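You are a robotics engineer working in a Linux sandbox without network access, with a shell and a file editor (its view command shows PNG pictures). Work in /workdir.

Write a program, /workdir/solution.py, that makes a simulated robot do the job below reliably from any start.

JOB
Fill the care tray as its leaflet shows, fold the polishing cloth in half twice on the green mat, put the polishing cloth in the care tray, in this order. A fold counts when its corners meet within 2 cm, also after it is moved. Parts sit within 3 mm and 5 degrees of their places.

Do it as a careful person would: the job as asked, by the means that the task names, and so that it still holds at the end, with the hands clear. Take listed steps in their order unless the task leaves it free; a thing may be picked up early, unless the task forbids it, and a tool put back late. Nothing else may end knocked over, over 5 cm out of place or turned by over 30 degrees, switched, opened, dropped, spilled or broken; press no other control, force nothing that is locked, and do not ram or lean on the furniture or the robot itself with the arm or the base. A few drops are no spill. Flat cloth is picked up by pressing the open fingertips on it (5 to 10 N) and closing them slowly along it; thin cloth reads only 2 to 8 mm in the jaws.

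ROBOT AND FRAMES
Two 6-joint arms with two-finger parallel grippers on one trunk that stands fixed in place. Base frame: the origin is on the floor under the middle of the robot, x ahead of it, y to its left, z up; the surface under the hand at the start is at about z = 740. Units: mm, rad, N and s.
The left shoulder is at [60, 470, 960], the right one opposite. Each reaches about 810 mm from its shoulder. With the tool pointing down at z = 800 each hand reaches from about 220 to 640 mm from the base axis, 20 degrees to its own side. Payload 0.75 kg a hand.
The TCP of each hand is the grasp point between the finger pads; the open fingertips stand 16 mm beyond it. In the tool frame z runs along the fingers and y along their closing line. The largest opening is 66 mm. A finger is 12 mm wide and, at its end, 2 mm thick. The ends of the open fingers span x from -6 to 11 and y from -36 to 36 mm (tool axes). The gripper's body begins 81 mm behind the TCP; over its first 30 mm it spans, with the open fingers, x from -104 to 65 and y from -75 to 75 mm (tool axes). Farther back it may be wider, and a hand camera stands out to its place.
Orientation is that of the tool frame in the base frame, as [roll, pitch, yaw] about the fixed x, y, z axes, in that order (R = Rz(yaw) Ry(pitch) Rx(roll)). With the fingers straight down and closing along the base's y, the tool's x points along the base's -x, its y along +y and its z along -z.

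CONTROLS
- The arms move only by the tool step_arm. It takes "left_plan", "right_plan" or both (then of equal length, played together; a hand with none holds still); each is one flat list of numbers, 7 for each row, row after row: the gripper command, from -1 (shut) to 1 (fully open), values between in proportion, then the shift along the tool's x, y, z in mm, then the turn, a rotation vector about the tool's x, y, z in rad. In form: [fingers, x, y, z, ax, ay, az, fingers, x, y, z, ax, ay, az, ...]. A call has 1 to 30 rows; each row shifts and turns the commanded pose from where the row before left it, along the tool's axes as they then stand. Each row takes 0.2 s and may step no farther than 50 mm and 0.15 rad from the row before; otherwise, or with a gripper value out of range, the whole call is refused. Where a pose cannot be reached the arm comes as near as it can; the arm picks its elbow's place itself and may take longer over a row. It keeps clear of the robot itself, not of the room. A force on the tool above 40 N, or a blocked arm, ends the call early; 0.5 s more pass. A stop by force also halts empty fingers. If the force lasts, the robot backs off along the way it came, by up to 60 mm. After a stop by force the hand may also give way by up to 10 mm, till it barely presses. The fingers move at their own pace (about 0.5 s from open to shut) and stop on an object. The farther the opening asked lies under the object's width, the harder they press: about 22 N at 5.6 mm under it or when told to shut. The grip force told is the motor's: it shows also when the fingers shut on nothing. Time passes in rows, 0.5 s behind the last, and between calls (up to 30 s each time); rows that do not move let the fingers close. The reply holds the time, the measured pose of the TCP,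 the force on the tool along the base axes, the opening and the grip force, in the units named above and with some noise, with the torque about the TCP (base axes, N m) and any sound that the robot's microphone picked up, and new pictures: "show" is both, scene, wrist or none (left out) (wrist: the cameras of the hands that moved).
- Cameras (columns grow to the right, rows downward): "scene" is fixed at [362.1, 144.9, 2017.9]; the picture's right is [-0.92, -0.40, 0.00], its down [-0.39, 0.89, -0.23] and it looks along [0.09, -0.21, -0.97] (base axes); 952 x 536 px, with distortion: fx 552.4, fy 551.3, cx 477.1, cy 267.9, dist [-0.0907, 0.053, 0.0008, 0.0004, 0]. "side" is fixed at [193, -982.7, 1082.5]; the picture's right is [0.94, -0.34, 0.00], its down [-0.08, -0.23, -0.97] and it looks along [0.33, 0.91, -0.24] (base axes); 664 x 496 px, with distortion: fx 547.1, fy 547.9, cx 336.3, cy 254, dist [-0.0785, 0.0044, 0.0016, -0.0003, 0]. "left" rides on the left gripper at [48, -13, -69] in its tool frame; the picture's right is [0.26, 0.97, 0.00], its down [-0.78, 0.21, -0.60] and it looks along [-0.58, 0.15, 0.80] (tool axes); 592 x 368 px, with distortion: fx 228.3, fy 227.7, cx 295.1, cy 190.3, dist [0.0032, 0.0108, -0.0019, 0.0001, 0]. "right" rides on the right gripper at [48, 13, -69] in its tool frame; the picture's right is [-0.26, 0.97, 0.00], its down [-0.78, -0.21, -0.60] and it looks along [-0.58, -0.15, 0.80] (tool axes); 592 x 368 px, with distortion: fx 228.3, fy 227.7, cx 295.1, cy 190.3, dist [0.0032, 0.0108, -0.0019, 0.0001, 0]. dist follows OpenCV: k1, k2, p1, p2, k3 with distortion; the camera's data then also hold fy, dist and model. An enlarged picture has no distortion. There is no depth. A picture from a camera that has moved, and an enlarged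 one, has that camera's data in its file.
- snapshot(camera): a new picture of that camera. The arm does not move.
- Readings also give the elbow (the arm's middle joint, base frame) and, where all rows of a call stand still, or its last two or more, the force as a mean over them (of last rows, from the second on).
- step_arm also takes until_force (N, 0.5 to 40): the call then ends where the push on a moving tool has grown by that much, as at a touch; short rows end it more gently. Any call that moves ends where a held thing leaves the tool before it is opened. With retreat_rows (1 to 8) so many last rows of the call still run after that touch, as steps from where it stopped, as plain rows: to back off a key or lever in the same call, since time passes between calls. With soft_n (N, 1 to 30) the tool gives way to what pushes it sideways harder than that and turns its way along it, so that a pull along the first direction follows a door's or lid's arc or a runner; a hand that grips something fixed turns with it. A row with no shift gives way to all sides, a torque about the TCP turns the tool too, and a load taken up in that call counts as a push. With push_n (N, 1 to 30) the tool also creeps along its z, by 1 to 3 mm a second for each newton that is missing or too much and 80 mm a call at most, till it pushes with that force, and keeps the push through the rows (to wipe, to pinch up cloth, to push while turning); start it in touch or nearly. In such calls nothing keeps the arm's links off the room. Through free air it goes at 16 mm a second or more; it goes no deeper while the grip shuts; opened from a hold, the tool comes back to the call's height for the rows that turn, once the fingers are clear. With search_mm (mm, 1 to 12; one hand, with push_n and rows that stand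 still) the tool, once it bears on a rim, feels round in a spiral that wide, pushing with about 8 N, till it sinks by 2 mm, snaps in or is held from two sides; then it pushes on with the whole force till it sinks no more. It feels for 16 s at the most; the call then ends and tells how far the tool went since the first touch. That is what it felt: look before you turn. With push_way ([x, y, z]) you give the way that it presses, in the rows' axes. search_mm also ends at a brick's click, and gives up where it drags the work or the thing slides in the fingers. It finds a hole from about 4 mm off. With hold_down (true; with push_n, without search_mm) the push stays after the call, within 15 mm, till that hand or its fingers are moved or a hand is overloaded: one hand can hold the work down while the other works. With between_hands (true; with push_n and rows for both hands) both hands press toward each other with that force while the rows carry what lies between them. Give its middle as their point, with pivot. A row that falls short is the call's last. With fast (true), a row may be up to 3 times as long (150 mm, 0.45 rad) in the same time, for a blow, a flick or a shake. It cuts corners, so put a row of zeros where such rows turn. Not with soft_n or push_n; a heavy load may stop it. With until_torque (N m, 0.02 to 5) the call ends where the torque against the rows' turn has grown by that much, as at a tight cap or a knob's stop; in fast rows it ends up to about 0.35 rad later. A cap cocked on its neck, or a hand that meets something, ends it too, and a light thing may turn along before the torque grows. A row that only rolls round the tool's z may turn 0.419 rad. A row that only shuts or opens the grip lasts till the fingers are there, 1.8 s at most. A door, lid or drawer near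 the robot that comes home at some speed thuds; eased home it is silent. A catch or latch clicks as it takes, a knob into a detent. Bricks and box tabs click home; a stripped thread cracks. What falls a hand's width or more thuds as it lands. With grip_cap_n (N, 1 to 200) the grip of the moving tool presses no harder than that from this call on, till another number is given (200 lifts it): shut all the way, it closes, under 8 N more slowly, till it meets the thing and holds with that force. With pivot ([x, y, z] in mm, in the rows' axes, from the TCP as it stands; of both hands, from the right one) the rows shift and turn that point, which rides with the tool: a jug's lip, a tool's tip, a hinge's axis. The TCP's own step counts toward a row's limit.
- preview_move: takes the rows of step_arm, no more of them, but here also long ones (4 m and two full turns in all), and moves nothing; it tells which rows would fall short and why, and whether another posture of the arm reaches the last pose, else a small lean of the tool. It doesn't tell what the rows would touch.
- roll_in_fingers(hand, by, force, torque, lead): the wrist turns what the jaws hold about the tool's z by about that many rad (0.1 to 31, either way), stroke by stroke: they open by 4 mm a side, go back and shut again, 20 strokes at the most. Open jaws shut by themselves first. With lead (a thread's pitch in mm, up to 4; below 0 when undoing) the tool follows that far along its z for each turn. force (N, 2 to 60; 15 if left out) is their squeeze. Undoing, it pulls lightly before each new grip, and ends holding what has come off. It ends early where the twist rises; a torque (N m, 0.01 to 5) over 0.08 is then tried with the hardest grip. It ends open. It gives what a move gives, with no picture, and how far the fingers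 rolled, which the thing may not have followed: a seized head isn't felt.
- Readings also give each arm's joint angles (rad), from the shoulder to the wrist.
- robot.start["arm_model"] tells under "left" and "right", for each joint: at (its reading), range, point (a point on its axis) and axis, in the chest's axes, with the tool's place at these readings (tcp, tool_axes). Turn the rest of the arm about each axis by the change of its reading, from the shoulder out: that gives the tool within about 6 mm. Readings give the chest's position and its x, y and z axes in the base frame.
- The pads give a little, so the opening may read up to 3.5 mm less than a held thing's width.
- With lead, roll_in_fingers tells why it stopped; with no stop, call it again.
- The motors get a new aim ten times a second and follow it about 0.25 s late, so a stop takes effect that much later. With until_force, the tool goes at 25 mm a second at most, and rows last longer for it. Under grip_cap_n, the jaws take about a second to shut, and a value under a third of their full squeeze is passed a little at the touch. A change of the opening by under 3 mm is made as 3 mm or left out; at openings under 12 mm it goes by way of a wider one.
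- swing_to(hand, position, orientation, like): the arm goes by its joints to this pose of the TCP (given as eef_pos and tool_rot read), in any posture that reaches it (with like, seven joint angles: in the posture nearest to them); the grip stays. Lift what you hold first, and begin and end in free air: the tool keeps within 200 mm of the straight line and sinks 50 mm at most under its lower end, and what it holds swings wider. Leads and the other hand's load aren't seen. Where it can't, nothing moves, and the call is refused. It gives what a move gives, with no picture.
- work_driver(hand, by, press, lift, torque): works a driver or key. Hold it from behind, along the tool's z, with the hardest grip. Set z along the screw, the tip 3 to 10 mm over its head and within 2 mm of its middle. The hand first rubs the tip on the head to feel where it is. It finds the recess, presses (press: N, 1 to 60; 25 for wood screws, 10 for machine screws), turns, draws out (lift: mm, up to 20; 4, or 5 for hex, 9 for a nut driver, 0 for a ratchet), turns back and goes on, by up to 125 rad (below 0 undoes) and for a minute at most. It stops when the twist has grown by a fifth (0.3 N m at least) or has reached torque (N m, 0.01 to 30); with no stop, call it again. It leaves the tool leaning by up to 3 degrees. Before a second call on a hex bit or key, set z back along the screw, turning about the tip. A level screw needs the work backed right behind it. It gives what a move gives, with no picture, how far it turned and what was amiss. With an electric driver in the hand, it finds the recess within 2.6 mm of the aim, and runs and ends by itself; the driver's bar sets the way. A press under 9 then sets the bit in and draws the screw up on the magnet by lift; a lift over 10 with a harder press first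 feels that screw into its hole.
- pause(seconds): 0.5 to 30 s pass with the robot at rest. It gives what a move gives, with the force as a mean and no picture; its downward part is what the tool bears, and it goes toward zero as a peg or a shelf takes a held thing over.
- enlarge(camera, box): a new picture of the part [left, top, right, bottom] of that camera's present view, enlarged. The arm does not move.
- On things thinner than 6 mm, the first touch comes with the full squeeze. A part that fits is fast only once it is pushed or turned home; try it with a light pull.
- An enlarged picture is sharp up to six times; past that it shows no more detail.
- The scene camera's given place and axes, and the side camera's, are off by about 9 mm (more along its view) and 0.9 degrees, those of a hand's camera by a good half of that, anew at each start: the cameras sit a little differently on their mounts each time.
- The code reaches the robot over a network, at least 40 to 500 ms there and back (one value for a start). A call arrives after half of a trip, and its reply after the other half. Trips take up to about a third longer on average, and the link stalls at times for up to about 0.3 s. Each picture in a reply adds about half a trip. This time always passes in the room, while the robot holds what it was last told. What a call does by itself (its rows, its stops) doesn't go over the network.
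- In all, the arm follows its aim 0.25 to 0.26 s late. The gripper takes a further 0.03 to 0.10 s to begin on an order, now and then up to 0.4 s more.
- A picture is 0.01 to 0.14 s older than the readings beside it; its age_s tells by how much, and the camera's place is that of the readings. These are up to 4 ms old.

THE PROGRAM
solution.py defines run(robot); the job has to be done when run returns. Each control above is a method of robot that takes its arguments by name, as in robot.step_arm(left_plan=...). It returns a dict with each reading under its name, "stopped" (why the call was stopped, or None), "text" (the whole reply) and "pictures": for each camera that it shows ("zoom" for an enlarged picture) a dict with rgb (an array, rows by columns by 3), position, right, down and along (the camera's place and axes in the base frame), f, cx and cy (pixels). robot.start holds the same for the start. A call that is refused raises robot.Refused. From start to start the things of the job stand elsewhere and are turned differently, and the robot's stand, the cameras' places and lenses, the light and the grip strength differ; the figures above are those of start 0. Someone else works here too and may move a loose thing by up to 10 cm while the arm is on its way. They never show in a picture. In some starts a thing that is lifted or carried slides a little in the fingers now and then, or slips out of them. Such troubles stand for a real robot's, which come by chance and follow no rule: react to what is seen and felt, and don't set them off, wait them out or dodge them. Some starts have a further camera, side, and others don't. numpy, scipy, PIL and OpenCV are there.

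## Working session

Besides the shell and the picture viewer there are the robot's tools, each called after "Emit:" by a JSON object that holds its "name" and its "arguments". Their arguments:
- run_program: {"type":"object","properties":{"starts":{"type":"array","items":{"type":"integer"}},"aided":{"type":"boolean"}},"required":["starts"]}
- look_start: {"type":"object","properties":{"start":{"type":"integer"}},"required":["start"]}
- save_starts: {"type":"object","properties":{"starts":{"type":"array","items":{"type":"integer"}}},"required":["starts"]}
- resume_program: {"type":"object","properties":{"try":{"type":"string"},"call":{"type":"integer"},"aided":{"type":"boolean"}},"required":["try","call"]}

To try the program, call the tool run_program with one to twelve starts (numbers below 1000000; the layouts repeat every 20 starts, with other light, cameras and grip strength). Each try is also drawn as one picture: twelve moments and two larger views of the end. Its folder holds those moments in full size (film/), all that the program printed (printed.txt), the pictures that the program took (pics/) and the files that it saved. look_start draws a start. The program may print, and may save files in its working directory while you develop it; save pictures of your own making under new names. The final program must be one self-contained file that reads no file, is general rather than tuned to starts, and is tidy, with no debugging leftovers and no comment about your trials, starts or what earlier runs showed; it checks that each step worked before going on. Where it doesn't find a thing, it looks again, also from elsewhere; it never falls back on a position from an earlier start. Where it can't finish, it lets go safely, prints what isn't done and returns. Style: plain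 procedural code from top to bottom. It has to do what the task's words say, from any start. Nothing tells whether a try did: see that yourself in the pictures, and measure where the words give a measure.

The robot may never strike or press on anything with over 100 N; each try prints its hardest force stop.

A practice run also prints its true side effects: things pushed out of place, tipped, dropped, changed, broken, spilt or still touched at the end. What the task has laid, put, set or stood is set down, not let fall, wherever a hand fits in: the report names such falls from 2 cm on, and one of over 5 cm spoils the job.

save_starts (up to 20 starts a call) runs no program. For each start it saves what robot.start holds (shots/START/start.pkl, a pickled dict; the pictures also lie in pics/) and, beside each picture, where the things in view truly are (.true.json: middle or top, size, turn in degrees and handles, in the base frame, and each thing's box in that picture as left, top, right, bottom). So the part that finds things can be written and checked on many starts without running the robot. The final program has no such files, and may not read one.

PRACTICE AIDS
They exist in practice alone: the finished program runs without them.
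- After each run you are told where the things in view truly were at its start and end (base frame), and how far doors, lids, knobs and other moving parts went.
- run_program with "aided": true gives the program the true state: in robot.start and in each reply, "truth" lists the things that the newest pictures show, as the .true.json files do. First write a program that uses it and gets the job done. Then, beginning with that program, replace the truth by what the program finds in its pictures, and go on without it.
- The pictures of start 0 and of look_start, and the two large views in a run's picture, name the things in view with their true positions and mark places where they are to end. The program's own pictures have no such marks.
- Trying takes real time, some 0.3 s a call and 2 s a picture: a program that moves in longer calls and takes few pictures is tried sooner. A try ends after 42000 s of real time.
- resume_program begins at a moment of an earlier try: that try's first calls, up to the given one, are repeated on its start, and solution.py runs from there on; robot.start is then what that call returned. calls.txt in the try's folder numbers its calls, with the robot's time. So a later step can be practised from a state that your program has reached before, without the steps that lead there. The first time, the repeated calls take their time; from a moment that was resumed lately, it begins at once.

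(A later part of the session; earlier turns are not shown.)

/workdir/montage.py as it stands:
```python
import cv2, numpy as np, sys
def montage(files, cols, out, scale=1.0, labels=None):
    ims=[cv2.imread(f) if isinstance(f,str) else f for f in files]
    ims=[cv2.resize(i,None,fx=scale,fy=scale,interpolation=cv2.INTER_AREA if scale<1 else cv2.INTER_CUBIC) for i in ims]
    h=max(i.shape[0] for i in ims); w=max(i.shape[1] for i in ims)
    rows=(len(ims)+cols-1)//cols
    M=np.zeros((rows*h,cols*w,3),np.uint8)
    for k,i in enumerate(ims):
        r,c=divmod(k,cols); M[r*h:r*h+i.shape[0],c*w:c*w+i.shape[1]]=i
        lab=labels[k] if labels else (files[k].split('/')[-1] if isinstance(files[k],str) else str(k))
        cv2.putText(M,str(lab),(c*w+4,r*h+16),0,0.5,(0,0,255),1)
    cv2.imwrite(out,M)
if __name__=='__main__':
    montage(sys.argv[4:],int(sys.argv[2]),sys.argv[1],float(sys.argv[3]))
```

```bash
cd /workdir && cat s5_parts.py
```

```text
# ---------------------------------------------------------------- keeping clear

def solid(corners, step):
    """Points that fill a block whose 8 corners are ordered as a 2 x 2 x 2 array."""
    corners = np.reshape(corners, (2, 2, 2, 3)).astype(float)
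    shares = [np.linspace(0, 1, 2 + int(np.linalg.norm(np.diff(corners, axis=k), axis=-1).max() / step)) for k in range(3)]
    return np.einsum("ia,jb,kc,abcd->ijkd", *[np.c_[1 - share, share] for share in shares], corners, optimize=True).reshape(-1, 3)


def hand_points(gap):
    body = [[(x, y, z) for x in xs for y in ys for z in zs] for xs, ys, zs in HAND_BODY]
    return np.vstack([solid(block, 7) for block in finger_blocks(gap)] + [solid(block, 12) for block in body])


def corners_of(name, pose):
    return carry(pose, np.vstack([corners for _, corners in pieces_of(name)]))


def moving_points(w, hand):
    """Points of the hand and of the part that it holds, in the tip frame."""
    arm, points = w.arms[hand], hand_points(max(w.arms[hand].gap, w.reading[hand + "_finger_gap"]))
    return np.vstack([points, corners_of(arm.holds, arm.held)]) if arm.holds else points


def room_around(w, points, apart_from=None):
    """How near these points come to the bench, the tray or a known thing. Room below counts fourfold."""
    local = carry(np.linalg.inv(tray_pose(w)), points)
    beyond, height = (np.abs(local[:, :2]) - TRAY_HALF).max(1), local[:, 2]
    rim = np.maximum(np.abs(beyond + TRAY_WALL / 2) - TRAY_WALL / 2, height - TRAY_TOP)
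    insert = np.maximum(np.maximum(beyond, local[:, 0] - INSERT_END), 4 * (height - INSERT_TOP))
    return min([rim.min(), insert.min(), 4 * height.min()] +
               [distance_to(name, pose, points).min() for name, pose in w.parts.items() if name != apart_from])


def roll_of(w, hand, pose):
    """How far the wrist is turned away from straight ahead."""
    return wrap(bearing(pose[:3, 1]) - np.pi / 2 - bearing(pose[:3, 3] - w.arms[hand].shoulder))


def way_between(w, hand, start, end):
    """Poses from start to end, with the wrist turning the way that its range allows."""
    yaws = [bearing(pose[:3, 3] - w.arms[hand].shoulder) + roll_of(w, hand, pose) for pose in (start, end)]
    first, last = (turn(-UP * yaw) @ pose[:3, :3] for yaw, pose in zip(yaws, (start, end)))
    return [frame(start[:3, 3] + share * (end[:3, 3] - start[:3, 3]),
                  turn(UP * np.interp(share, (0, 1), yaws)) @ turn(share * turn_of(last @ first.T)) @ first)
            for share in np.linspace(0, 1, 25)]


def travel(w, hand, goal, stride=30.0):
    """Come down on a pose, by a way just high enough that the hand and its load pass over everything."""
    points, way = moving_points(w, hand), way_between(w, hand, true_pose(w, hand), shifted(goal, UP * 20))
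    lows = [carry(pose, points)[:, 2].min() - bench_z(w) for pose in way]
    for level in range(22, 220, 10):
        lifted = [shifted(pose, UP * max(0, level - low)) for pose, low in zip(way, lows)]
        if all(room_around(w, carry(pose, points)) > 16 for pose in lifted):
            break
    glide(w, {hand: lifted + [goal]}, stride)


def park(w, hand):
    if np.linalg.norm(difference(park_pose(w, hand), true_pose(w, hand))[:3]) > 60:
        travel(w, hand, park_pose(w, hand), 45)


def rise(w, hand, height):
    """Go straight up till the tip is that far above the bench."""
    pose = true_pose(w, hand)
    if pose[2, 3] < bench_z(w) + height - 5:
        glide(w, {hand: [shifted(pose, UP * (bench_z(w) + height - pose[2, 3]))]}, 18)


# ---------------------------------------------------------------- choosing how to hold a part
# A hold is the part's pose in the tip frame.

def like_places(name, pose, price=0.0):
    """This pose with the part turned about its height in every way that leaves it as it was."""
    return [(price, pose @ frame(0, turn(UP * angle))) for angle in ANY_TURN[::12 if "box" in PARTS[name] else 1]]


def standing_places(name, spot):
    """Ways to stand a part on this spot. A stick is best turned so that it faces both arms."""
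    return [(8 * ("box" in PARTS[name]) * abs(wrap(yaw - np.pi / 4, np.pi / 2)), frame(spot, turn(UP * yaw))) for yaw in ANY_TURN]


def lying_places(w, hand, name, spot):
    """Ways to lay a part on this spot with its top toward that arm, which can then stand it up."""
    toward = bearing(w.arms[hand].shoulder - spot)
    return [(4 * abs(wrap(bearing(pose[:3, 2]) - toward)), pose @ frame(0, turn(UP * roll)))
            for pose in lying(name, spot) for roll in (0, np.pi) if abs(wrap(bearing(pose[:3, 2]) - toward)) < 0.7]


def width_in(name, held):
    shape = PARTS[name]
    if "box" in shape:
        return 2 * np.abs(held[1, :2]) @ shape["box"]
    return shape["width"]


def gripped(name, held):
    """The hold once the jaws have centred the part and set it square between them."""
    angle = bearing(held[1, :2])
    angle -= wrap(angle, np.pi / 2) if "box" in PARTS[name] else 0
    pivot = carry(held, UP * -(held[:3, 3] @ held[:3, 2]))
    squaring = turn(np.cross(held[:3, :3] @ heading(angle), [0, 1, 0]))
    return frame(pivot * [1, 0, 1], squaring) @ frame(-pivot) @ held


def ways_to_hold(name, upright):
    """Holds with their prices. A lying part is held aslant, so that the hand can stand it up."""
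    shape = PARTS[name]
    sides = [(side + off, 25 * abs(off)) for side in (0, np.pi / 2) for off in (0, -0.3, 0.3)] if "box" in shape else [(0, 0)]
    leans = (12, 0, 20, 28, 36, 44, -12, -24) if upright else (56, 48, 64, 76, 90, 104, 120, 132, -48, -56, -70, -90, -110, -130)
    for side, price in sides:
        for rank, height in enumerate(shape["grips"]):
            for lean in leans:
                axes = hand_axes(side, np.radians(lean))
                grip = frame(UP * height + (6 if upright else 2.5) * axes[:, 2], axes)
                yield price + 2 * rank + abs(abs(lean) - leans[0]) / 8 + 2 * (lean < 0), np.linalg.inv(grip)


def best_place(w, hand, name, held, places, opening):
    """Of these priced poses of a held part, the one that suits the hand best, and its whole price."""
    options, best, points = [], (np.inf, None), hand_points(min(OPEN, width_in(name, held) + opening))
    for price, place in places:
        pose = place @ np.linalg.inv(held)
        if abs(pose[2, 1]) < 0.15 and pose[2, 2] < -0.2:
            spare = min(reach_to_spare(w, hand, near) for near in (pose, shifted(pose, UP * 90), outlook_for(name, place, pose)))
            if spare > 8:
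                options.append((price + roll_of(w, hand, pose) ** 2 + max(0, 45 - spare) ** 2 / 200, place, pose))
    for price, place, pose in sorted(options, key=lambda option: option[0]):
        room = room_around(w, carry(pose, points), name) if price < best[0] else 0
        if room > 1.5:
            best = min(best, (price + max(0, 10 - room) ** 2 / 4, place), key=lambda pair: pair[0])
    return best


def choose_hold(w, hand, name, goals):
    """The price of bringing a part to one of these poses, the best hold, and the part's pose as turned for it."""
    best = (np.inf, None, None)
    for price, held in sorted(ways_to_hold(name, w.parts[name][2, 2] > 0.9), key=lambda way: way[0]):
        if price < best[0]:
            taking, place = best_place(w, hand, name, held, like_places(name, w.parts[name]), 16)
            if price + taking < best[0]:
                putting = best_place(w, hand, name, gripped(name, held), goals, 9)[0]
                best = min(best, (price + taking + putting, held, place), key=lambda plan: plan[0])
    return best


# ---------------------------------------------------------------- finding the parts

def spots_around(w, middle, half, step):
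    return [ground_under(w, point) for point in ground_grid(middle, half, step, 0).reshape(-1, 3)]


def look_at_spots(w, camera, spots, margin):
    return look(w, camera, np.vstack([np.add(spots, (x, y, z)) for x in (-margin, margin) for y in (-margin, margin) for z in (0, 90)]))


def guesses_at(w, name, spots, stances):
    in_hole = [hole_pose(w, name)] if name in PARTS and name in w.parts else []
    return in_hole + [pose for spot in spots for stance in stances for pose in stance(name, spot)]


def hunt(w, name):
    """Look for a thing all over the bench, standing or fallen: from above, then through the hands' cameras."""
    stances, best = (standing,) if name == "stand" else (standing, lying), (0.0, None)
    last = w.parts[name][:3, 3] if name in w.parts else carry(mat_pose(w), (0, 300, 0))
    areas = [last] + sorted((carry(mat_pose(w), (x, y, 0)) for x in (-90, 190) for y in (-420, -140, 140, 420)),
                            key=lambda area: np.linalg.norm(area - last))
    for area in areas:
        spots = spots_around(w, area, (100, 100), 100)
        found = search(w, look_at_spots(w, "scene", spots, 70), name, guesses_at(w, name, spots, stances), 60)
        best = max(best, found, key=lambda found: found[0])
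        note('   hunt', name, area, round(found[0], 2), None if found[1] is None else found[1][:3, 2:].T.ravel())
        if best[0] > 0.62:
            return best[1]
    for area in areas[:5] if best[1] is None else [best[1][:3, 3]] + areas[:4]:
        hand = "left" if area[1] > 0 else "right"
        way = (area - w.arms[hand].shoulder) * [1, 1, 0]
        outlook = w.arms[hand].shoulder + unit(way) * np.clip(np.linalg.norm(way) - 90, 260, 530)
        travel(w, hand, frame([*outlook[:2], bench_z(w) + 190], hand_axes(bearing(way))), 45)
        view = look(w, hand)
        score, pose = search(w, view, name, guesses_at(w, name, spots_around(w, area, (120, 120), 60), stances), 35)
        note('   hunt', hand, name, area, round(score, 2), None if pose is None else pose[:3, 2:].T.ravel())
        park(w, hand)
        if score > 0.62:
            return pose
    if best[0] < 0.45:
        raise Stuck(f"the {name} was not found")
    return best[1]


def find_parts(w):
    """Make sure of every part that is not in the tray or in a hand, where it was or else anew."""
    zone = spots_around(w, carry(mat_pose(w), (40, 330, 0)), (220, 165), 110)
    names = [name for name in reversed(PARTS) if name not in w.seated and name not in [arm.holds for arm in w.arms.values()]]
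    if "stand" not in w.parts:
        view, names = look_at_spots(w, "scene", zone, 50), ["stand"] + names
    elif names:
        view = look_at_spots(w, "scene", [w.parts[name][:3, 3] for name in names], 60)
    lost = []
    for name in names:
        if name in w.parts:
            score, pose = search(w, view, name, [w.parts[name]], 5)
        else:
            score, pose = search(w, view, name, guesses_at(w, name, [] if "pen" in name else zone, (standing,)), 70)
        note('   seen', name, round(score, 2), '' if name not in w.parts or pose is None else (pose - w.parts[name])[:3, 3])
        if score > (0.36 if name in w.parts or "pen" in name else 0.5):
            w.parts[name] = pose
        else:
            lost.append(name)
    for name in lost:
        w.parts[name] = hunt(w, name)


def relay_spot(w, name):
    """A free, even place that both hands reach well. A pen may topple on the cloth, so it needs the bare mat."""
    grid, radius = carry(mat_pose(w), ground_grid((0, 0), MAT_HALF, 2, MAT_TOP)), PARTS[name]["width"] / 2
    cloth = is_cloth(w, look(w, "scene", grid[::20, ::20].reshape(-1, 3)), grid)
    cloth = ndimage.binary_fill_holes(ndimage.binary_opening(cloth, iterations=2))
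    bare, covered = (2 * ndimage.distance_transform_edt(np.pad(mask, 1))[1:-1, 1:-1] for mask in (~cloth, cloth))
    prices = np.max([np.linalg.norm(grid - arm.shoulder, axis=2) for arm in w.arms.values()], axis=0) + np.abs(grid[..., 1]) / 4
    prices += 1.2 * np.maximum(0, w.state[0] - MAT_HALF[0] + 70 - grid[..., 0])
    prices += np.where(cloth, 250 * ("pen" in name) + 8 * np.maximum(0, radius + 18 - covered), 12 * np.maximum(0, radius + 12 - bare))
    best = (np.inf, None)
    for index in np.argsort(prices, axis=None):
        index = np.unravel_index(index, prices.shape)
        if prices[index] > best[0]:
            break
        price = prices[index] + 3 * max(0, 70 - room_around(w, grid[index][None] + UP * 30, name))
        best = min(best, (price, grid[index] + UP * (CLOTH_TOP - MAT_TOP) * cloth[index]), key=lambda pair: pair[0])
    return best[1]


def see_tray(w):
    """See where the tray is now, with both hands out of the way."""
    for hand in HANDS:
        park(w, hand)
    before = tray_pose(w)  # DEV
    if not track_tray(w) and not track_tray(w):
        raise Stuck("the care tray was not found")
    note('   tray', difference(tray_pose(w), before)[[0, 1, 5]] * [1, 1, 57])


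# ---------------------------------------------------------------- taking and setting down

def look_at_part(w, hand, name, pose, margin=14.0):
    return look(w, hand, np.vstack([corners_of(name, pose) + margin * heading(k * np.pi / 2) for k in range(4)]))


def best_fit(w, view, name, guesses, spread, reach, trust=0.0):
    """The fit from the first guess, unless it is poor and another one is better: by `trust`, and more the farther off it is."""
    def merit(fit):
        change = middle_of(name, fit[0]) - middle_of(name, guesses[0]), 60 * (fit[0] - guesses[0])[:3, 2]
        return fit[1] - trust * (1 + np.linalg.norm(change, axis=1).sum() / 13)

    first = fit_part(w, view, name, guesses[0], spread, reach)
    if first[1] > 0.72:
        return first
    other = max((fit_part(w, view, name, guess, spread, reach) for guess in guesses[1:]), key=merit)
    return other if merit(other) > first[1] else first


def outlook_for(name, pose, grip):
    """The pose above a grip from which the hand's camera has the part in view."""
    return shifted(grip, (corners_of(name, pose)[:, 2].max() + 18 - grip[2, 3]) * (UP - grip[:3, 2] * [1, 1, 0]))


def take(w, hand, name, held):
    """Look at a part from close by, come down on it and grip it."""
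    arm, pose = w.arms[hand], w.parts[name]
    grip = pose @ np.linalg.inv(held)
    arm.gap = min(OPEN, width_in(name, held) + 16)
    outlook = outlook_for(name, pose, grip)
    while room_around(w, carry(outlook, moving_points(w, hand))) < 10:
        outlook = shifted(outlook, UP * 10)
    travel(w, hand, outlook, 40)
    view, guesses = look_at_part(w, hand, name, pose), [pose] + [shifted(pose, 7 * heading(angle)) for angle in ANY_TURN[::4]]
    pose, edges = best_fit(w, view, name, guesses, np.diag([4, 4, 1.2, 0.02, 0.02, 0.3]), 6)
    if edges < 0.55:
        pose, edges = best_fit(w, view, name, [shifted(guesses[0], UP * 3)] + guesses, np.diag([4, 4, 2.2, 0.04, 0.04, 0.3]), 6)
    note(name, hand, 'moved', difference(pose, w.parts[name])[:3], round(edges, 2), 'lean', np.degrees(np.arccos(-grip[2, 2])).round(), 'yaw', np.degrees(bearing(grip[:3, 1]) - np.pi / 2).round(), 'spare', round(reach_to_spare(w, hand, grip)), 'room', round(room_around(w, carry(grip, moving_points(w, hand)), name), 1))
    if edges < (0.35 if any(missed == name for missed, _ in w.misses) else 0.5):
        w.misses.append((name, middle_of(name, w.parts[name])))
        raise Setback(f"the {name} is not where it was")
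    w.parts[name], grip = pose, pose @ np.linalg.inv(held)
    travel(w, hand, shifted(grip, UP * 14), 20)
    for attempt in range(3):
        glide(w, {hand: [grip]}, 6)
        miss = carry(np.linalg.inv(grip), true_pose(w, hand)[:3, 3])
        note('   miss', miss)
        if np.abs(miss).max() < 3.5 or attempt == 2:
            break
        glide(w, {hand: [shifted(grip, UP * 30), shifted(grip, UP * 14)]}, 8)
    opening, width = arm.gap, width_in(name, gripped(name, held))
    set_gap(w, {hand: np.r_[np.linspace(opening, width - 2, 5), 0, 0]})
    gap = w.reading[hand + "_finger_gap"]
    note('   shut', _state(w, [hand]))
    if not width - 5 < gap < width + 3:
        set_gap(w, {hand: [opening] * 2})
        raise Setback(f"the {hand} hand did not get the {name}")
    arm.holds, arm.load, arm.held = name, gap, gripped(name, np.linalg.inv(true_pose(w, hand)) @ w.parts.pop(name))


def check_hold(w, hand, view=None):
    """See how the part sits in the fingers. It may have slid or swung about the pads, but that has to show clearly."""
    arm = w.arms[hand]
    view = view or look_at_part(w, hand, arm.holds, true_pose(w, hand) @ arm.held, 20)
    check_grip(w, hand)
    tip = view.pose @ np.linalg.inv(arm.lens)
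    pads, guess = carry(tip, (0, 0, -8)), tip @ arm.held
    spread = np.c_[np.kron(np.eye(2), tip[:3, :3]) * [0.5, 0.5, 0.5, 0.015, 0.035, 0.02], np.r_[2 * UP, 0, 0, 0]]
    spread[:3] += np.cross(spread[3:].T, guess[:3, 3] - pads).T
    guesses = [frame(pads - UP * slide, turn(tip[:3, 1] * swing)) @ frame(-pads) @ guess
               for swing in (0, 0.13, -0.13, 0.26, -0.26) for slide in (0, 6, 12, -6)]
    pose, edges = best_fit(w, view, arm.holds, guesses, spread, 3, 0.13)
    note('   hold', (np.linalg.inv(tip) @ pose - arm.held)[:3, 3], 'tilt', np.degrees(np.cross(guess[:3, 2], pose[:3, 2]) @ tip[:3, :3]), round(edges, 2))
    if edges > 0.4:
        arm.held = np.linalg.inv(tip) @ pose


def let_go(w, hand, opening):
    arm, gap = w.arms[hand], w.reading[hand + "_finger_gap"]
    w.parts[arm.holds], arm.holds = true_pose(w, hand) @ arm.held, None
    set_gap(w, {hand: np.minimum(OPEN, gap + np.array([-3, 0, 3, opening, opening]))})


def foot_of(w, hand):
    return true_pose(w, hand) @ w.arms[hand].held


def set_down(w, hand, places):
    """Set the held part down in one of these poses. The hand goes on till the ground holds it up, so that nothing is let fall."""
    arm, name = w.arms[hand], w.arms[hand].holds
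    place = best_place(w, hand, name, arm.held, places, 9)[1]
    if place is None:
        place = foot_of(w, hand)
        place = shifted(place, places[0][1][:3, 3] - place[:3, 3] + UP * (place[2, 3] - corners_of(name, place)[:, 2].min()))

    def over(height):
        return shifted(place, UP * height) @ np.linalg.inv(arm.held)

    travel(w, hand, over(18))
    check_hold(w, hand)
    glide(w, {hand: [over(18), over(8)]}, 6)
    for depth, highest in ((2.5, 0.5), (4, 2), (6, np.inf), (11, np.inf), (18, np.inf)):
        glide(w, {hand: [over(-depth)]}, 2.5, until_force=6)
        note('   down', (foot_of(w, hand) - place)[:3, 3], np.degrees(np.cross(place[:3, 2], foot_of(w, hand)[:3, 2])), _state(w, [hand]))
        if 1 - depth < foot_of(w, hand)[2, 3] - place[2, 3] < highest:
            break
    let_go(w, hand, min(26, 9 + room_around(w, carry(true_pose(w, hand), moving_points(w, hand)))))
    w.parts[name] = shifted(place, (w.parts[name] - place)[:3, 3] * [1, 1, 0])
    rise(w, hand, PARTS[name]["height"] + 25)


def look_at_hole(w, name):
    """From one picture, see how the part sits in the right hand and where exactly its hole is."""
    mouth = carry(hole_pose(w, name), UP * HOLE_DEPTH)
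    view = look(w, "right", np.vstack([ring(mouth, 50, 8)[:, 0], carry(foot_of(w, "right"), UP * [[0], [PARTS[name]["height"] + 4]])]))
    check_hold(w, "right", view)
    for other, place in [*w.parts.items(), (name, foot_of(w, "right"))]:
        for _, corners in pieces_of(other):
            hide(view, carry(place, corners), 3)
    w.spread[TRAY, TRAY] += np.diag([2.0, 2.0, 0.008]) ** 2
    before = hole_pose(w, name)[:3, 3] - true_pose(w, 'right')[:3, 3]  # DEV
    found = calibrate(w, view, ["holes"], 7 * pixels_per_mm(view, mouth))
    note('   holes', found, hole_pose(w, name)[:3, 3] - true_pose(w, 'right')[:3, 3] - before)
    return found


def is_seated(w, name):
    """Look whether the part under the right hand sits down in its hole, and note where it is."""
    place = hole_pose(w, name)
    guesses = [shifted(place, UP * height) for height in (0, 10, HOLE_DEPTH)]
    view = look_at_part(w, "right", name, place)
    pose, edges = best_fit(w, view, name, guesses, np.diag([0.7, 0.7, 1.0, 0.02, 0.02, 0.03]), 3)
    note('   SEAT', name, difference(pose, place)[:3], np.degrees(np.arccos(pose[2, 2])).round(1), round(edges, 2))
    if edges < 0.42 or pose[2, 3] > place[2, 3] + 5:
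        w.parts[name] = pose if edges > 0.55 else w.parts[name]
        return False
    w.seated.append(name)
    w.parts[name] = place
    return True


def go_over_hole(w, name):
    above = carry(hole_pose(w, name), UP * (PARTS[name]["height"] + 35))
    travel(w, "right", frame(above, hand_axes(bearing(above - w.arms["right"].shoulder), 0.2)))


def seat(w, name):
    """Put the part in the right hand into its hole. Returns whether it went in.

    The hand tilts a little on its way down, so that all joints keep running and none sticks."""
    hand, arm = "right", w.arms["right"]
    place = best_place(w, hand, name, arm.held, like_places(name, hole_pose(w, name)), 9)[1]
    if place is None:
        return False
    spin, errors, allowance = np.linalg.inv(hole_pose(w, name)) @ place, [], np.zeros(3)
    tilts = [0.003 * heading(bearing(place[:3, 3] - arm.shoulder) + angle) for angle in ANY_TURN[3::6]]

    def over(height, tilt=np.zeros(3)):
        twist = np.r_[allowance + UP * (HOLE_DEPTH + height), tilt * max(height, -5)]
        return nudged(hole_pose(w, name) @ spin, twist) @ np.linalg.inv(arm.held)

    def miss():
        return (foot_of(w, hand) - hole_pose(w, name))[:3, 3]

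    for attempt in range(6):
        camera_side = over(0)[:3, 0]
        for height in (22, 45):
            travel(w, hand, shifted(over(height), -(22 + (33 + height) * camera_side[2]) * camera_side * [1, 1, 0]))
            if look_at_hole(w, name):
                break
        else:
            raise Setback(f"the hole for the {name} is not where it was")
        joints = joints_for(w, hand, over(0), read_joints(w, hand))
        tilt = max(tilts, key=lambda tilt: np.abs(joints_for(w, hand, over(15, tilt), joints) - joints)[:5].min())
        glide(w, {hand: [over(max(30, height), tilt), over(12, tilt)]}, 8)
        glide(w, {hand: [over(level, tilt) for level in (0, -5, -HOLE_DEPTH - 4)]}, 3, until_force=3.5)
        note('   went', miss(), w.reading['right_force'])
        if min(abs(miss()[2]), abs(miss()[2] - HOLE_DEPTH)) > 3:
            glide(w, {hand: [shifted(true_pose(w, hand), -UP * max(7, miss()[2] + 4))]}, 3, until_force=5)
            note('   more', miss(), w.reading['right_force'])
        if miss()[2] < 4:
            check_hold(w, hand)
        if -8 < miss()[2] < 4:
            let_go(w, hand, 9)
            rise(w, hand, PARTS[name]["height"] + 25)
            if not is_seated(w, name):
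                raise Setback(f"the {name} does not sit in its hole")
            return True
        errors.append((miss() - allowance) * [1, 1, 0])
        allowance = 0.25 * attempt * heading(2.4 * attempt) - np.sum(errors, axis=0) / (len(errors) + 1.5)
        glide(w, {hand: [shifted(true_pose(w, hand), UP * (HOLE_DEPTH + 22 - miss()[2]))]}, 7)
    return False


def stand_for_right(w, name, spot):
    """Stand a part on the spot. A fallen one may first have to be laid there the other way round."""
    for laying in (False, True):
        goals = {hand: lying_places(w, hand, name, spot) if laying else standing_places(name, spot) for hand in HANDS}
        plans = {hand: choose_hold(w, hand, name, goals[hand]) for hand in HANDS}
        hand = min(HANDS, key=lambda hand: plans[hand][0])
        if plans[hand][1] is not None:
            _, held, w.parts[name] = plans[hand]
            take(w, hand, name, held)
            set_down(w, hand, goals[hand])
            if laying:
                raise Setback(f"the {name} had to be turned round")
            return
    w.misses.append((name, middle_of(name, w.parts[name])))
    raise Setback(f"the {name} seems to be out of reach")


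def bring_to_tray(w, name):
    """Take a part with the right hand and seat it. One out of its reach is first stood on the mat for it."""
    see_tray(w)
    find_parts(w)
    spot, goals = relay_spot(w, name), like_places(name, hole_pose(w, name))
    if name in w.parts and w.parts[name][2, 2] > 0.9 and np.linalg.norm((w.parts[name] - hole_pose(w, name))[:2, 3]) < 16:
        go_over_hole(w, name)
        if is_seated(w, name):
            return
    if w.arms["left"].holds:
        set_down(w, "left", standing_places(name, spot))
    elif not w.arms["right"].holds and (w.parts[name][2, 2] < 0.9 or choose_hold(w, "right", name, goals)[0] > 5):
        stand_for_right(w, name, spot)
    park(w, "left")
    if not w.arms["right"].holds:
        _, held, place = choose_hold(w, "right", name, goals)
        if held is None:
            raise Setback(f"the right hand has no hold on the {name}")
        w.parts[name] = place
        take(w, "right", name, held)
    if not seat(w, name):
        set_down(w, "right", standing_places(name, spot))
        raise Setback(f"the {name} did not go into its hole")


def check_tray(w):
    """Make sure that all parts still sit in their holes: from above, and in doubt from close by. Put in again what does not."""
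    before = w.state.copy()
    see_tray(w)
    if np.linalg.norm((w.state - before)[TRAY] * [1, 1, 130]) < 5:
        w.state = before
        w.parts.update({name: hole_pose(w, name) for name in w.seated})
    view = look_at_spots(w, "scene", [hole_pose(w, name)[:3, 3] for name in PARTS], 30)
    shown = {name: fit_part(w, view, name, hole_pose(w, name), on_the_level(1, 0.02), 2)[1] for name in w.seated}
    note('   TRAY', np.array(list(shown.values())))
    for name in PARTS:
        if shown.get(name, 1) < 0.55:
            w.seated.remove(name)
            go_over_hole(w, name)
            is_seated(w, name)
        if name not in w.seated:
            bring_to_tray(w, name)
            raise Setback(f"the {name} had come out of its hole")
```

```bash
cd /workdir && cat dd.py dd2.py; ls runs/104_start460/pics | tail -50 | grep png | tr '\n' ' '; sed -n 48,60p runs/104_start460/calls.txt | cut -c1-150
```

```text
# offline access to recorded runs
from replay import *
import subprocess, copy
from types import SimpleNamespace
subprocess.run('cd /workdir; (cat s[0-8]_*.py; echo "def run(robot): pass"; cat devhook.py) > /tmp/lib.py', shell=True)
S = module('/tmp/lib.py')
STARTS=(1,3,4,5,7,8,13,15,16,18)
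def world(run, name):
    w = SimpleNamespace(**pickle.load(open(f'/workdir/runs/{run}/ckpt_{name}.pkl','rb'))); w.log=pickle.load(open(f'/workdir/runs/{run}/log.pkl','rb')); return w
def view_of(w, k):
    name, kw, r = w.log[k]; r = unpack(r); cam = kw['camera']
    if 'left_eef_pos' in r: w.reading = r
    else: w.reading = next(x[2] for x in w.log[k::-1] if 'left_eef_pos' in x[2])
    v = S.make_view(list(r['pictures'].values())[0], cam)
    if cam != 'scene': v.joints = S.read_joints(w, cam)
    S.place_view(w, v)
    if cam != 'scene':
        for b in S.finger_blocks(w.reading[cam + '_finger_gap']): S.hide(v, S.carry(v.pose @ np.linalg.inv(w.arms[cam].lens), b), int(2 + v.focal[0] / 200))
    return v
def true_parts(w):
    T = {}
    for x in w.log: T.update(S._truth(x[2]))
    w.true_mat = T['green mat_top']['top']; P = {}
    for n, s in S.PARTS.items():
        if n in T:
            p = S._mine(w, {}, T[n]['centre']) - S.UP * s['height'] / 2; p[2] = S.bench_z(w) + (4 if 'pen' in n else 0)
            P[n] = S.frame(p, S.turn(S.UP * (np.radians(T[n]['yaw'] + 90) + w.state[3])))
    P['stand'] = S.frame([*((P['beech pen'] + P['white pen'])[:2, 3] / 2), S.bench_z(w)], S.turn(S.UP * w.state[3]))
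    return P
def overlay(w, v, name, pose, size=260, mark=True):
    o = S.visible_outline(w, v, name, pose); px = S.project(v, S.carry(pose, o[:, 0]))
    c = (px.min(0) + px.max(0)) / 2; k = size / (np.ptp(px, axis=0).max() + 24)
    M = np.array([[k, 0, size / 2 - k * c[0]], [0, k, size / 2 - k * c[1]]])
    im = cv2.warpAffine(bgr(v), M, (size, size), flags=cv2.INTER_CUBIC)
    return draw(im, px * k + M[:, 2], (0, 255, 0), 0.8) if mark else im
OLD=['polish tin','oil bottle','wax brush','beech pen','white pen','beech stick','white stick']

def scatter(P,size=(480,340),lim=2):
    im=np.full((size[1],size[0],3),255,np.uint8); lo,hi=P[:,:2].min(0),P[:,:2].max(0); pad=(hi-lo)*.06+1e-6; lo,hi=lo-pad,hi+pad
    f=lambda x,y:(int((x-lo[0])/(hi[0]-lo[0])*size[0]),int((hi[1]-y)/(hi[1]-lo[1])*size[1]))
    for k in (0,1):
        st=min([s for s in (.1,.2,.5,1,2,5,10,20,50) if (hi[k]-lo[k])/s<10])
        for t in np.arange(np.ceil(lo[k]/st),hi[k]/st)*st:
            a,b=(f(t,lo[1]),f(t,hi[1])) if k==0 else (f(lo[0],t),f(hi[0],t)); cv2.line(im,a,b,(215,215,215)); cv2.putText(im,f'{t:.1f}',(a[0]+1,a[1]-3),0,.38,(0,0,0))
    for x,y,c in P:
        c=np.clip(c/lim,-1,1); cv2.circle(im,f(x,y),2,(int(127-127*c),int(160*(1-abs(c))),int(127+127*c)),-1)
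    return im
import pickle,glob,sys,numpy as np,cv2
from montage import montage
np.set_printoptions(precision=2,suppress=True,linewidth=200)
exec(''.join(open(f).read() for f in sorted(glob.glob('s[0-8]_*.py'))))
note=print; _state=lambda *a:''
def unpack(r):
    r=dict(r); r['pictures']={c:dict(p,rgb=cv2.imdecode(p['png'],1)[:,:,::-1]) for c,p in r['pictures'].items()}; return r
def world(d,ck):
    L=pickle.load(open(f'runs/{d}/log.pkl','rb')); w=SimpleNamespace(**pickle.load(open(f'runs/{d}/ckpt_{ck}.pkl','rb'))); w.reading=[r for n,kw,r in L[:w.calls0+1] if 'left_eef_pos' in r][-1]; return L,w
def at(w,L,k):
    "make the next look() return call k"
    w.reading=[r for n,kw,r in L[:k] if 'left_eef_pos' in r][-1]; w.robot=SimpleNamespace(enlarge=lambda **kw:unpack(L[k][2]),snapshot=lambda **kw:unpack(L[k][2]),log=[])
def truth(r): return {t['name'].replace('touch up ','').replace('filler ','')+('_top' if 'top' in t else ''):t for t in r.get('truth',[])}
def draw(w,view,name,pose,im=None,col=(0,0,255)):
    im=view.rgb[:,:,::-1].copy() if im is None else im
    for p in project(view,carry(pose,visible_outline(w,view,name,pose)[:,0])): cv2.circle(im,tuple(int(v) for v in p),1,col,-1)
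    return im
040_right.png 042_right.png 045_right.png 047_right.png 050_right.png 053_right.png 055_right.png 058_right.png 060_right.png 063_zoom.png 064_zoom.png 065_zoom.png 067_zoom.png 068_zoom.png 069_zoom.png 070_zoom.png 071_zoom.png 073_zoom.png 074_zoom.png 075_zoom.png 078_left.png 082_left.png 086_left.png 090_left.png 094_left.png 48 105.0 s step_arm
49 105.4 s enlarge
50 105.9 s enlarge
51 108.3 s enlarge
52 109.7 s enlarge
53 111.0 s enlarge
54 112.3 s enlarge
55 113.7 s enlarge
56 115.0 s enlarge
57 116.2 s enlarge
58 117.5 s enlarge
59 118.7 s enlarge
60 123.1 s step_arm
```

```bash
cd /workdir && cat s2_eye.py
```

```text
# ---------------------------------------------------------------- cameras

def make_view(picture, name):
    """A picture with its lens, in log colours. Its pose has the axes right, down and along."""
    axes = squared_up(np.array([picture["right"], picture["down"], picture["along"]]).T)
    rgb = np.ascontiguousarray(picture["rgb"][:, :, :3])
    log = np.log(cv2.GaussianBlur(rgb.astype(np.float32), (0, 0), 0.7) + 12)
    red, green, blue = np.moveaxis(log, -1, 0)
    return SimpleNamespace(
        name=name, told=frame(picture["position"], axes), pose=None, joints=None,
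        focal=np.array([picture["f"], picture.get("fy", picture["f"])]), centre=np.array([picture["cx"], picture["cy"]]),
        dist=np.array(picture.get("dist", np.zeros(5)), float), rgb=rgb, hidden=np.zeros(rgb.shape[:2], bool),
        log=log, likeness={}, tint=np.stack([0.6 * green, red - green, blue - green], -1))


def project(view, points):
    local = (np.asarray(points, float) - view.pose[:3, 3]) @ view.pose[:3, :3]
    x, y = np.moveaxis(local[..., :2] / np.maximum(local[..., 2:], 1e-3), -1, 0)
    k1, k2, p1, p2, k3 = view.dist
    r = np.minimum(x * x + y * y, 4)
    stretch = 1 + r * (k1 + r * (k2 + r * k3))
    bent = [x * stretch + 2 * p1 * x * y + p2 * (r + 2 * x * x), y * stretch + 2 * p2 * x * y + p1 * (r + 2 * y * y)]
    return np.stack(bent, -1) * view.focal + view.centre


def sample(image, pixels):
    """The image's values at these pixels; NaN outside it."""
    flat = np.clip(pixels, -9, 9999).astype(np.float32).reshape(-1, 2)
    padded = np.resize(flat, (len(flat) // 1000 + 1, 1000, 2))
    values = cv2.remap(image.astype(np.float32, copy=False), padded, None, cv2.INTER_LINEAR,
                       borderMode=cv2.BORDER_CONSTANT, borderValue=(np.nan,) * 4)
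    return values.reshape((-1,) + image.shape[2:])[:len(flat)].reshape(pixels.shape[:-1] + image.shape[2:])


def hide(view, points, margin=2):
    """Mark the pixels that a convex body with these corners covers."""
    local = (points - view.pose[:3, 3]) @ view.pose[:3, :3]
    near, far = points[local[:, 2] < 5], points[local[:, 2] >= 5]
    if len(far) < 3:
        return
    share = (local[local[:, 2] >= 5, 2] - 5)[:, None] / (local[local[:, 2] >= 5, 2][:, None] - local[local[:, 2] < 5, 2])
    cut = (far[:, None] + share[..., None] * (near - far[:, None])).reshape(-1, 3)
    outline = cv2.convexHull(np.clip(project(view, np.vstack([far, cut])), -2e4, 2e4).round().astype(np.int32))
    mask = cv2.fillConvexPoly(np.zeros(view.hidden.shape, np.uint8), outline, 1)
    view.hidden |= cv2.dilate(mask, np.ones((2 * margin + 1,) * 2, np.uint8)) > 0


def finger_blocks(gap):
    """The corners of the convex pieces of both fingers, in the tip frame."""
    levels = [(0, -5, 5, 0, 2), (-43, -22, 15, 4.5, 23), (-52, -26, 21, 5, 27), (-64, -30, 24, 6, 27), (-97, -25, 15, 8, 27)]
    rings = [np.array([(x, gap / 2 + y, z) for x in level[:2] for y in level[2:]]) for z, *level in levels]
    return [np.vstack(pair) * [1, side, 1] for side in (1, -1) for pair in zip(rings, rings[1:])]


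def place_view(w, view):
    if view.name == "scene":
        view.pose = nudged(view.told, w.state[SCENE])
    else:
        view.pose = true_pose(w, view.name, view.joints) @ w.arms[view.name].lens


def loosen(w, hand, kept):
    """Keep only this share of the arm's passing error, which the model of its joints leaves out."""
    slack = np.arange(UNKNOWNS)[ARM[hand]][18:]
    w.state[slack] *= kept
    w.spread[slack] *= kept
    w.spread[:, slack] *= kept
    w.spread[slack, slack] += (1 - kept ** 2) * SLACK_SPREAD ** 2


def look(w, name, around=None):
    """A new picture from that camera; enlarged on the points `around`, if given."""
    if around is None:
        view = make_view(call(w, "snapshot", camera=name)["pictures"][name], name)
    else:
        whole = w.lenses[name]
        whole.joints = None
        place_view(w, whole)
        pixels, size = project(whole, around), np.array(whole.rgb.shape[1::-1])
        half = size / 2 * np.clip((np.ptp(pixels, axis=0) / size).max(), 1 / 6, 0.9)
        middle = np.clip((pixels.min(0) + pixels.max(0)) / 2, half, size - half)
        box = [float(value) for value in np.r_[middle - half, middle + half]]
        view = make_view(call(w, "enlarge", camera=name, box=box)["pictures"]["zoom"], name)
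    if name == "scene":
        place_view(w, view)
        return view
    arm, view.joints = w.arms[name], read_joints(w, name)
    pose = chain(arm, view.joints)[0]
    if arm.last_look is not None:
        travel = difference(pose, arm.last_look)
        loosen(w, name, np.exp(-np.linalg.norm(travel[:3]) / 150 - np.linalg.norm(travel[3:]) - 0.01))
    arm.last_look = pose
    place_view(w, view)
    for block in finger_blocks(w.reading[name + "_finger_gap"]):
        hide(view, carry(view.pose @ np.linalg.inv(arm.lens), block), int(2 + view.focal[0] / 200))
    return view


# ---------------------------------------------------------------- edges
# An outline is an array of rows: a point on an edge, the way along the edge, the way inward.

def straight(start, end, inward, count):
    start, end = np.array(start, float), np.array(end, float)
    points = start + (end - start) * ((np.arange(count) + 1) / (count + 1))[:, None]
    return np.stack(np.broadcast_arrays(points, unit(end - start), np.array(inward, float)), 1)


def oblong(middle, half, count):
    corners = np.array(middle, float) + np.array([(1, 1, 0), (-1, 1, 0), (-1, -1, 0), (1, -1, 0)]) * [*half, 0]
    return np.vstack([straight(a, b, np.cross(UP, unit(b - a)), count) for a, b in zip(corners, np.roll(corners, -1, 0))])


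def ring(middle, radius, count):
    outward = np.array([heading(angle) for angle in np.arange(count) * 2 * np.pi / count])
    return np.stack([middle + radius * outward, np.cross(UP, outward), -outward], 1)


def carry_outline(pose, outline):
    return outline @ pose[:3, :3].T + np.array([1, 0, 0])[:, None] * pose[:3, 3]


def find_edges(view, shade, outline, reach, least):
    """Search across an outline for the largest rise of `shade` toward its inside.

    A shade of several channels is searched for the largest change. Returns the pixels found,
    the normals there, and which rows were found and which could be seen at all."""
    points = outline[:, 0]
    pixels = project(view, points)
    along = unit(project(view, points + 0.1 * outline[:, 1]) - pixels)
    normals = along[:, ::-1] * [-1, 1]
    normals *= np.sign(((project(view, points + 0.1 * outline[:, 2]) - pixels) * normals).sum(1))[:, None]
    width = 4 + int(min(reach, 16) / 4)
    offsets = np.arange(-int(2 * reach) - width, int(2 * reach) + width + 1) / 2
    line = pixels[:, None] + offsets[:, None] * normals[:, None]
    masked = np.where(view.hidden.reshape(view.hidden.shape + (1,) * (shade.ndim - 2)), np.float32(np.nan), shade)
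    profile = sum(sample(masked, line + k * along[:, None]) for k in (-1, 0, 1)) / 3
    taps = np.arange(-width, width + 1)
    kernel = taps * np.exp(-2.0 * (taps / width) ** 2)
    rise = np.lib.stride_tricks.sliding_window_view(profile, len(kernel), axis=1) @ (kernel / kernel[taps > 0].sum())
    rise = np.nan_to_num(np.linalg.norm(rise, axis=2) if rise.ndim == 3 else rise, nan=-9)
    rows, best = np.arange(len(points)), np.clip(rise.argmax(1), 1, rise.shape[1] - 2)
    before, peak, after = (rise[rows, best + k] for k in (-1, 0, 1))
    visible = (rise[:, rise.shape[1] // 2] > -9) & ((points - view.pose[:3, 3]) @ view.pose[:3, 2] > 20)
    found = (peak > least) & (peak >= np.maximum(before, after)) & (np.minimum(before, after) > -9)
    across = offsets[best + width] + 0.25 * (before - after) / np.minimum(before - 2 * peak + after, -1e-9) * found
    return pixels + across[:, None] * normals, normals, found, visible


def edge_slopes(view, points, normals):
    """How many pixels an edge moves across itself for each mm that its point moves."""
    pixels = project(view, points)
    return np.stack([((project(view, points + 0.1 * axis) - pixels) * normals).sum(1) for axis in np.eye(3)], 1) * 10


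def twist_slopes(slopes, points, origin):
    return np.hstack([slopes, np.cross(points - origin, slopes)])


def robust_step(slopes, misses, scale, stiffness, offset):
    """One Gauss-Newton step that gives little weight to large misses, and the new stiffness."""
    weights = 1 / (1 + (misses / scale) ** 2) ** 2 / max(scale, 0.8) ** 2
    stiffer = stiffness + slopes.T @ (slopes * weights[:, None])
    return np.linalg.solve(stiffer, slopes.T @ (weights * misses) - stiffness @ offset), stiffer


def reaches(first):
    """Search widths in pixels, shrinking from the first one."""
    return [first * 0.6 ** k for k in range(12) if first * 0.6 ** k > 3] + [3, 2]


# ---------------------------------------------------------------- calibration on mat and tray

def bench_z(w):
    return w.state[2]


def mat_pose(w):
    return frame(w.state[:3], turn(UP * w.state[3]))


def tray_pose(w):
    return frame([*w.state[4:6], bench_z(w)], turn(UP * w.state[6]))


def hole_pose(w, name):
    """The pose of that part when it sits in its hole."""
    return tray_pose(w) @ frame((*PARTS[name]["hole"], INSERT_TOP - HOLE_DEPTH))


def hole_outline(name):
    part = PARTS[name]
    middle = np.array([*part["hole"], INSERT_TOP])
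    if "box" in part:
        return oblong(middle, np.add(part["box"], CLEARANCE), 6)
    return ring(middle, part["width"] / 2 + CLEARANCE, 12 + round(part["width"] / 2))


def rim_outline(eye):
    """Where the tray's red walls end, for a camera at `eye` in the tray's frame."""
    foot, top = (oblong(UP * height, TRAY_HALF, 30) for height in (0, TRAY_TOP))
    inner = oblong(UP * TRAY_TOP, np.subtract(TRAY_HALF, TRAY_WALL), 30) * [[1], [1], [-1]]
    facing = ((eye - top[:, 0]) * top[:, 2]).sum(1) < 0
    return np.vstack([foot[facing], inner[facing], top[~facing]])


def landmark_edges(w, view, kind, reach):
    """The found edges of the mat, the tray's rim or its empty holes: points, pixels, normals, number in sight."""
    red, green, blue = np.moveaxis(view.log, -1, 0)
    if kind == "mat":
        outline = carry_outline(mat_pose(w), oblong(UP * MAT_TOP, MAT_HALF, 60))
        outline = outline[unit(view.pose[:3, 3] - outline[:, 0])[:, 2] > 0.42]
        shade = np.where(red - blue > 0.25, np.float32(np.nan), green - 0.3 * red - 0.7 * blue)
    elif kind == "rim":
        outline = carry_outline(tray_pose(w), rim_outline(carry(np.linalg.inv(tray_pose(w)), view.pose[:3, 3])))
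        shade = red - green
    else:
        outline = carry_outline(tray_pose(w), np.vstack([hole_outline(name) for name in PARTS if name not in w.seated]))
        shade = -(red + green) / 2
    pixels, normals, found, visible = find_edges(view, shade, outline, reach, 0.05)
    return outline[found, 0], pixels[found], normals[found], visible.sum()


def calibrate(w, view, kinds, reach, blur=1.0):
    """Refine the unknowns on a picture that is sharp to `blur` pixels. Keeps them as they were if its edges do not fit."""
    before, stiffness = w.state.copy(), np.linalg.inv(w.spread)
    for width in blur * np.array(reaches(reach / blur)):
        edges = [landmark_edges(w, view, kind, width) for kind in kinds]
        local = [carry(np.linalg.inv(mat_pose(w) if kind == "mat" else tray_pose(w)), found[0])
                 for kind, found in zip(kinds, edges)]
        for scale in (width, width / 2, width / 3):
            rows, misses = [], []
            for kind, own, (_, pixels, normals, _) in zip(kinds, local, edges):
                pose = mat_pose(w) if kind == "mat" else tray_pose(w)
                points = carry(pose, own)
                slopes, row = edge_slopes(view, points, normals), np.zeros((len(points), UNKNOWNS))
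                row[:, [0, 1, 2, 3] if kind == "mat" else [4, 5, 2, 6]] = \
                    twist_slopes(slopes, points, pose[:3, 3])[:, [0, 1, 2, 5]]
                if view.name == "scene":
                    row[:, SCENE] = -twist_slopes(slopes, points, view.pose[:3, 3])
                else:
                    tip = (view.pose @ np.linalg.inv(w.arms[view.name].lens))[:3, 3]
                    row[:, ARM[view.name]] = -twist_slopes(slopes, points, tip) @ error_twists(w, view.name, view.joints)
                rows.append(row)
                misses.append(((pixels - project(view, points)) * normals).sum(1))
            misses = np.concatenate(misses)
            step, stiffer = robust_step(np.vstack(rows), misses, scale, stiffness, w.state - before)
            w.state = w.state + step
            place_view(w, view)
    good, visible = (np.abs(misses) < 0.9 * blur).sum(), sum(found[3] for found in edges)
    if good < 12 or good < 0.5 * visible:
        w.state = before
        place_view(w, view)
        return False
    w.spread = np.linalg.inv(stiffer)
    w.parts.update({name: hole_pose(w, name) for name in w.seated})
    return True


def find_lens(w, hand):
    """Find where the hand's camera sits from the open fingertips, seen against a bright ground."""
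    arm, outline = w.arms[hand], []
    for side in (1, -1):
        y = w.reading[hand + "_finger_gap"] / 2
        outline += [straight((5, y * side, 0), (-5, y * side, 0), (0, 0.3 * side, -1), 14),
                    straight((5, (y + 1.8) * side, 0), (7.6, (y + 7.6) * side, -13), (-1, 0, 0), 14),
                    straight((-5, y * side, 0), (-9.8, (y + 1.4) * side, -13), (0, side, 0), 14)]
    outline, told = np.vstack(outline), arm.lens
    view = look(w, hand, carry(true_pose(w, hand), [(x, y, 0) for x in (-28, 28) for y in (-58, 58)]))
    view.hidden[:] = False
    view.pose = told
    shade = np.exp(view.log[..., 0]) / -255
    shifts = np.mgrid[-21:22:1.5, -21:22:1.5, -21:22:1.5].reshape(3, -1).T
    inward = unit(np.cross(outline[:, 0] - told[:3, 3], outline[:, 1]))
    inward *= 1.2 * np.sign((inward * outline[:, 2]).sum(1))[:, None]
    contrast = np.nan_to_num(sample(shade, project(view, outline[:, 0] + inward - shifts[:, None]))
                             - sample(shade, project(view, outline[:, 0] - inward - shifts[:, None])))
    view.pose = shifted(told, shifts[np.minimum(contrast, 0.3).sum(1).argmax()])
    stiffness = np.diag(1 / np.r_[[7.0] * 3, np.radians([0.35] * 3)] ** 2)
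    for width in reaches(9):
        pixels, normals, found, _ = find_edges(view, shade, outline, width, 0.08)
        points, pixels, normals = outline[found, 0], pixels[found], normals[found]
        for scale in (width, width / 2):
            misses = ((pixels - project(view, points)) * normals).sum(1)
            slopes = -twist_slopes(edge_slopes(view, points, normals), points, view.pose[:3, 3])
            view.pose = nudged(view.pose, robust_step(slopes, misses, scale, stiffness, difference(view.pose, told))[0])
    if (np.abs(misses) < 1).sum() < 0.7 * len(outline):
        return False
    arm.lens = view.pose
    return True
```

```bash
cd /workdir && python3 montage.py v/a.png 2 0.8 runs/104_start460/pics/{064_zoom,065_zoom,068_zoom,078_left}.png
```

```text
(no output)
```

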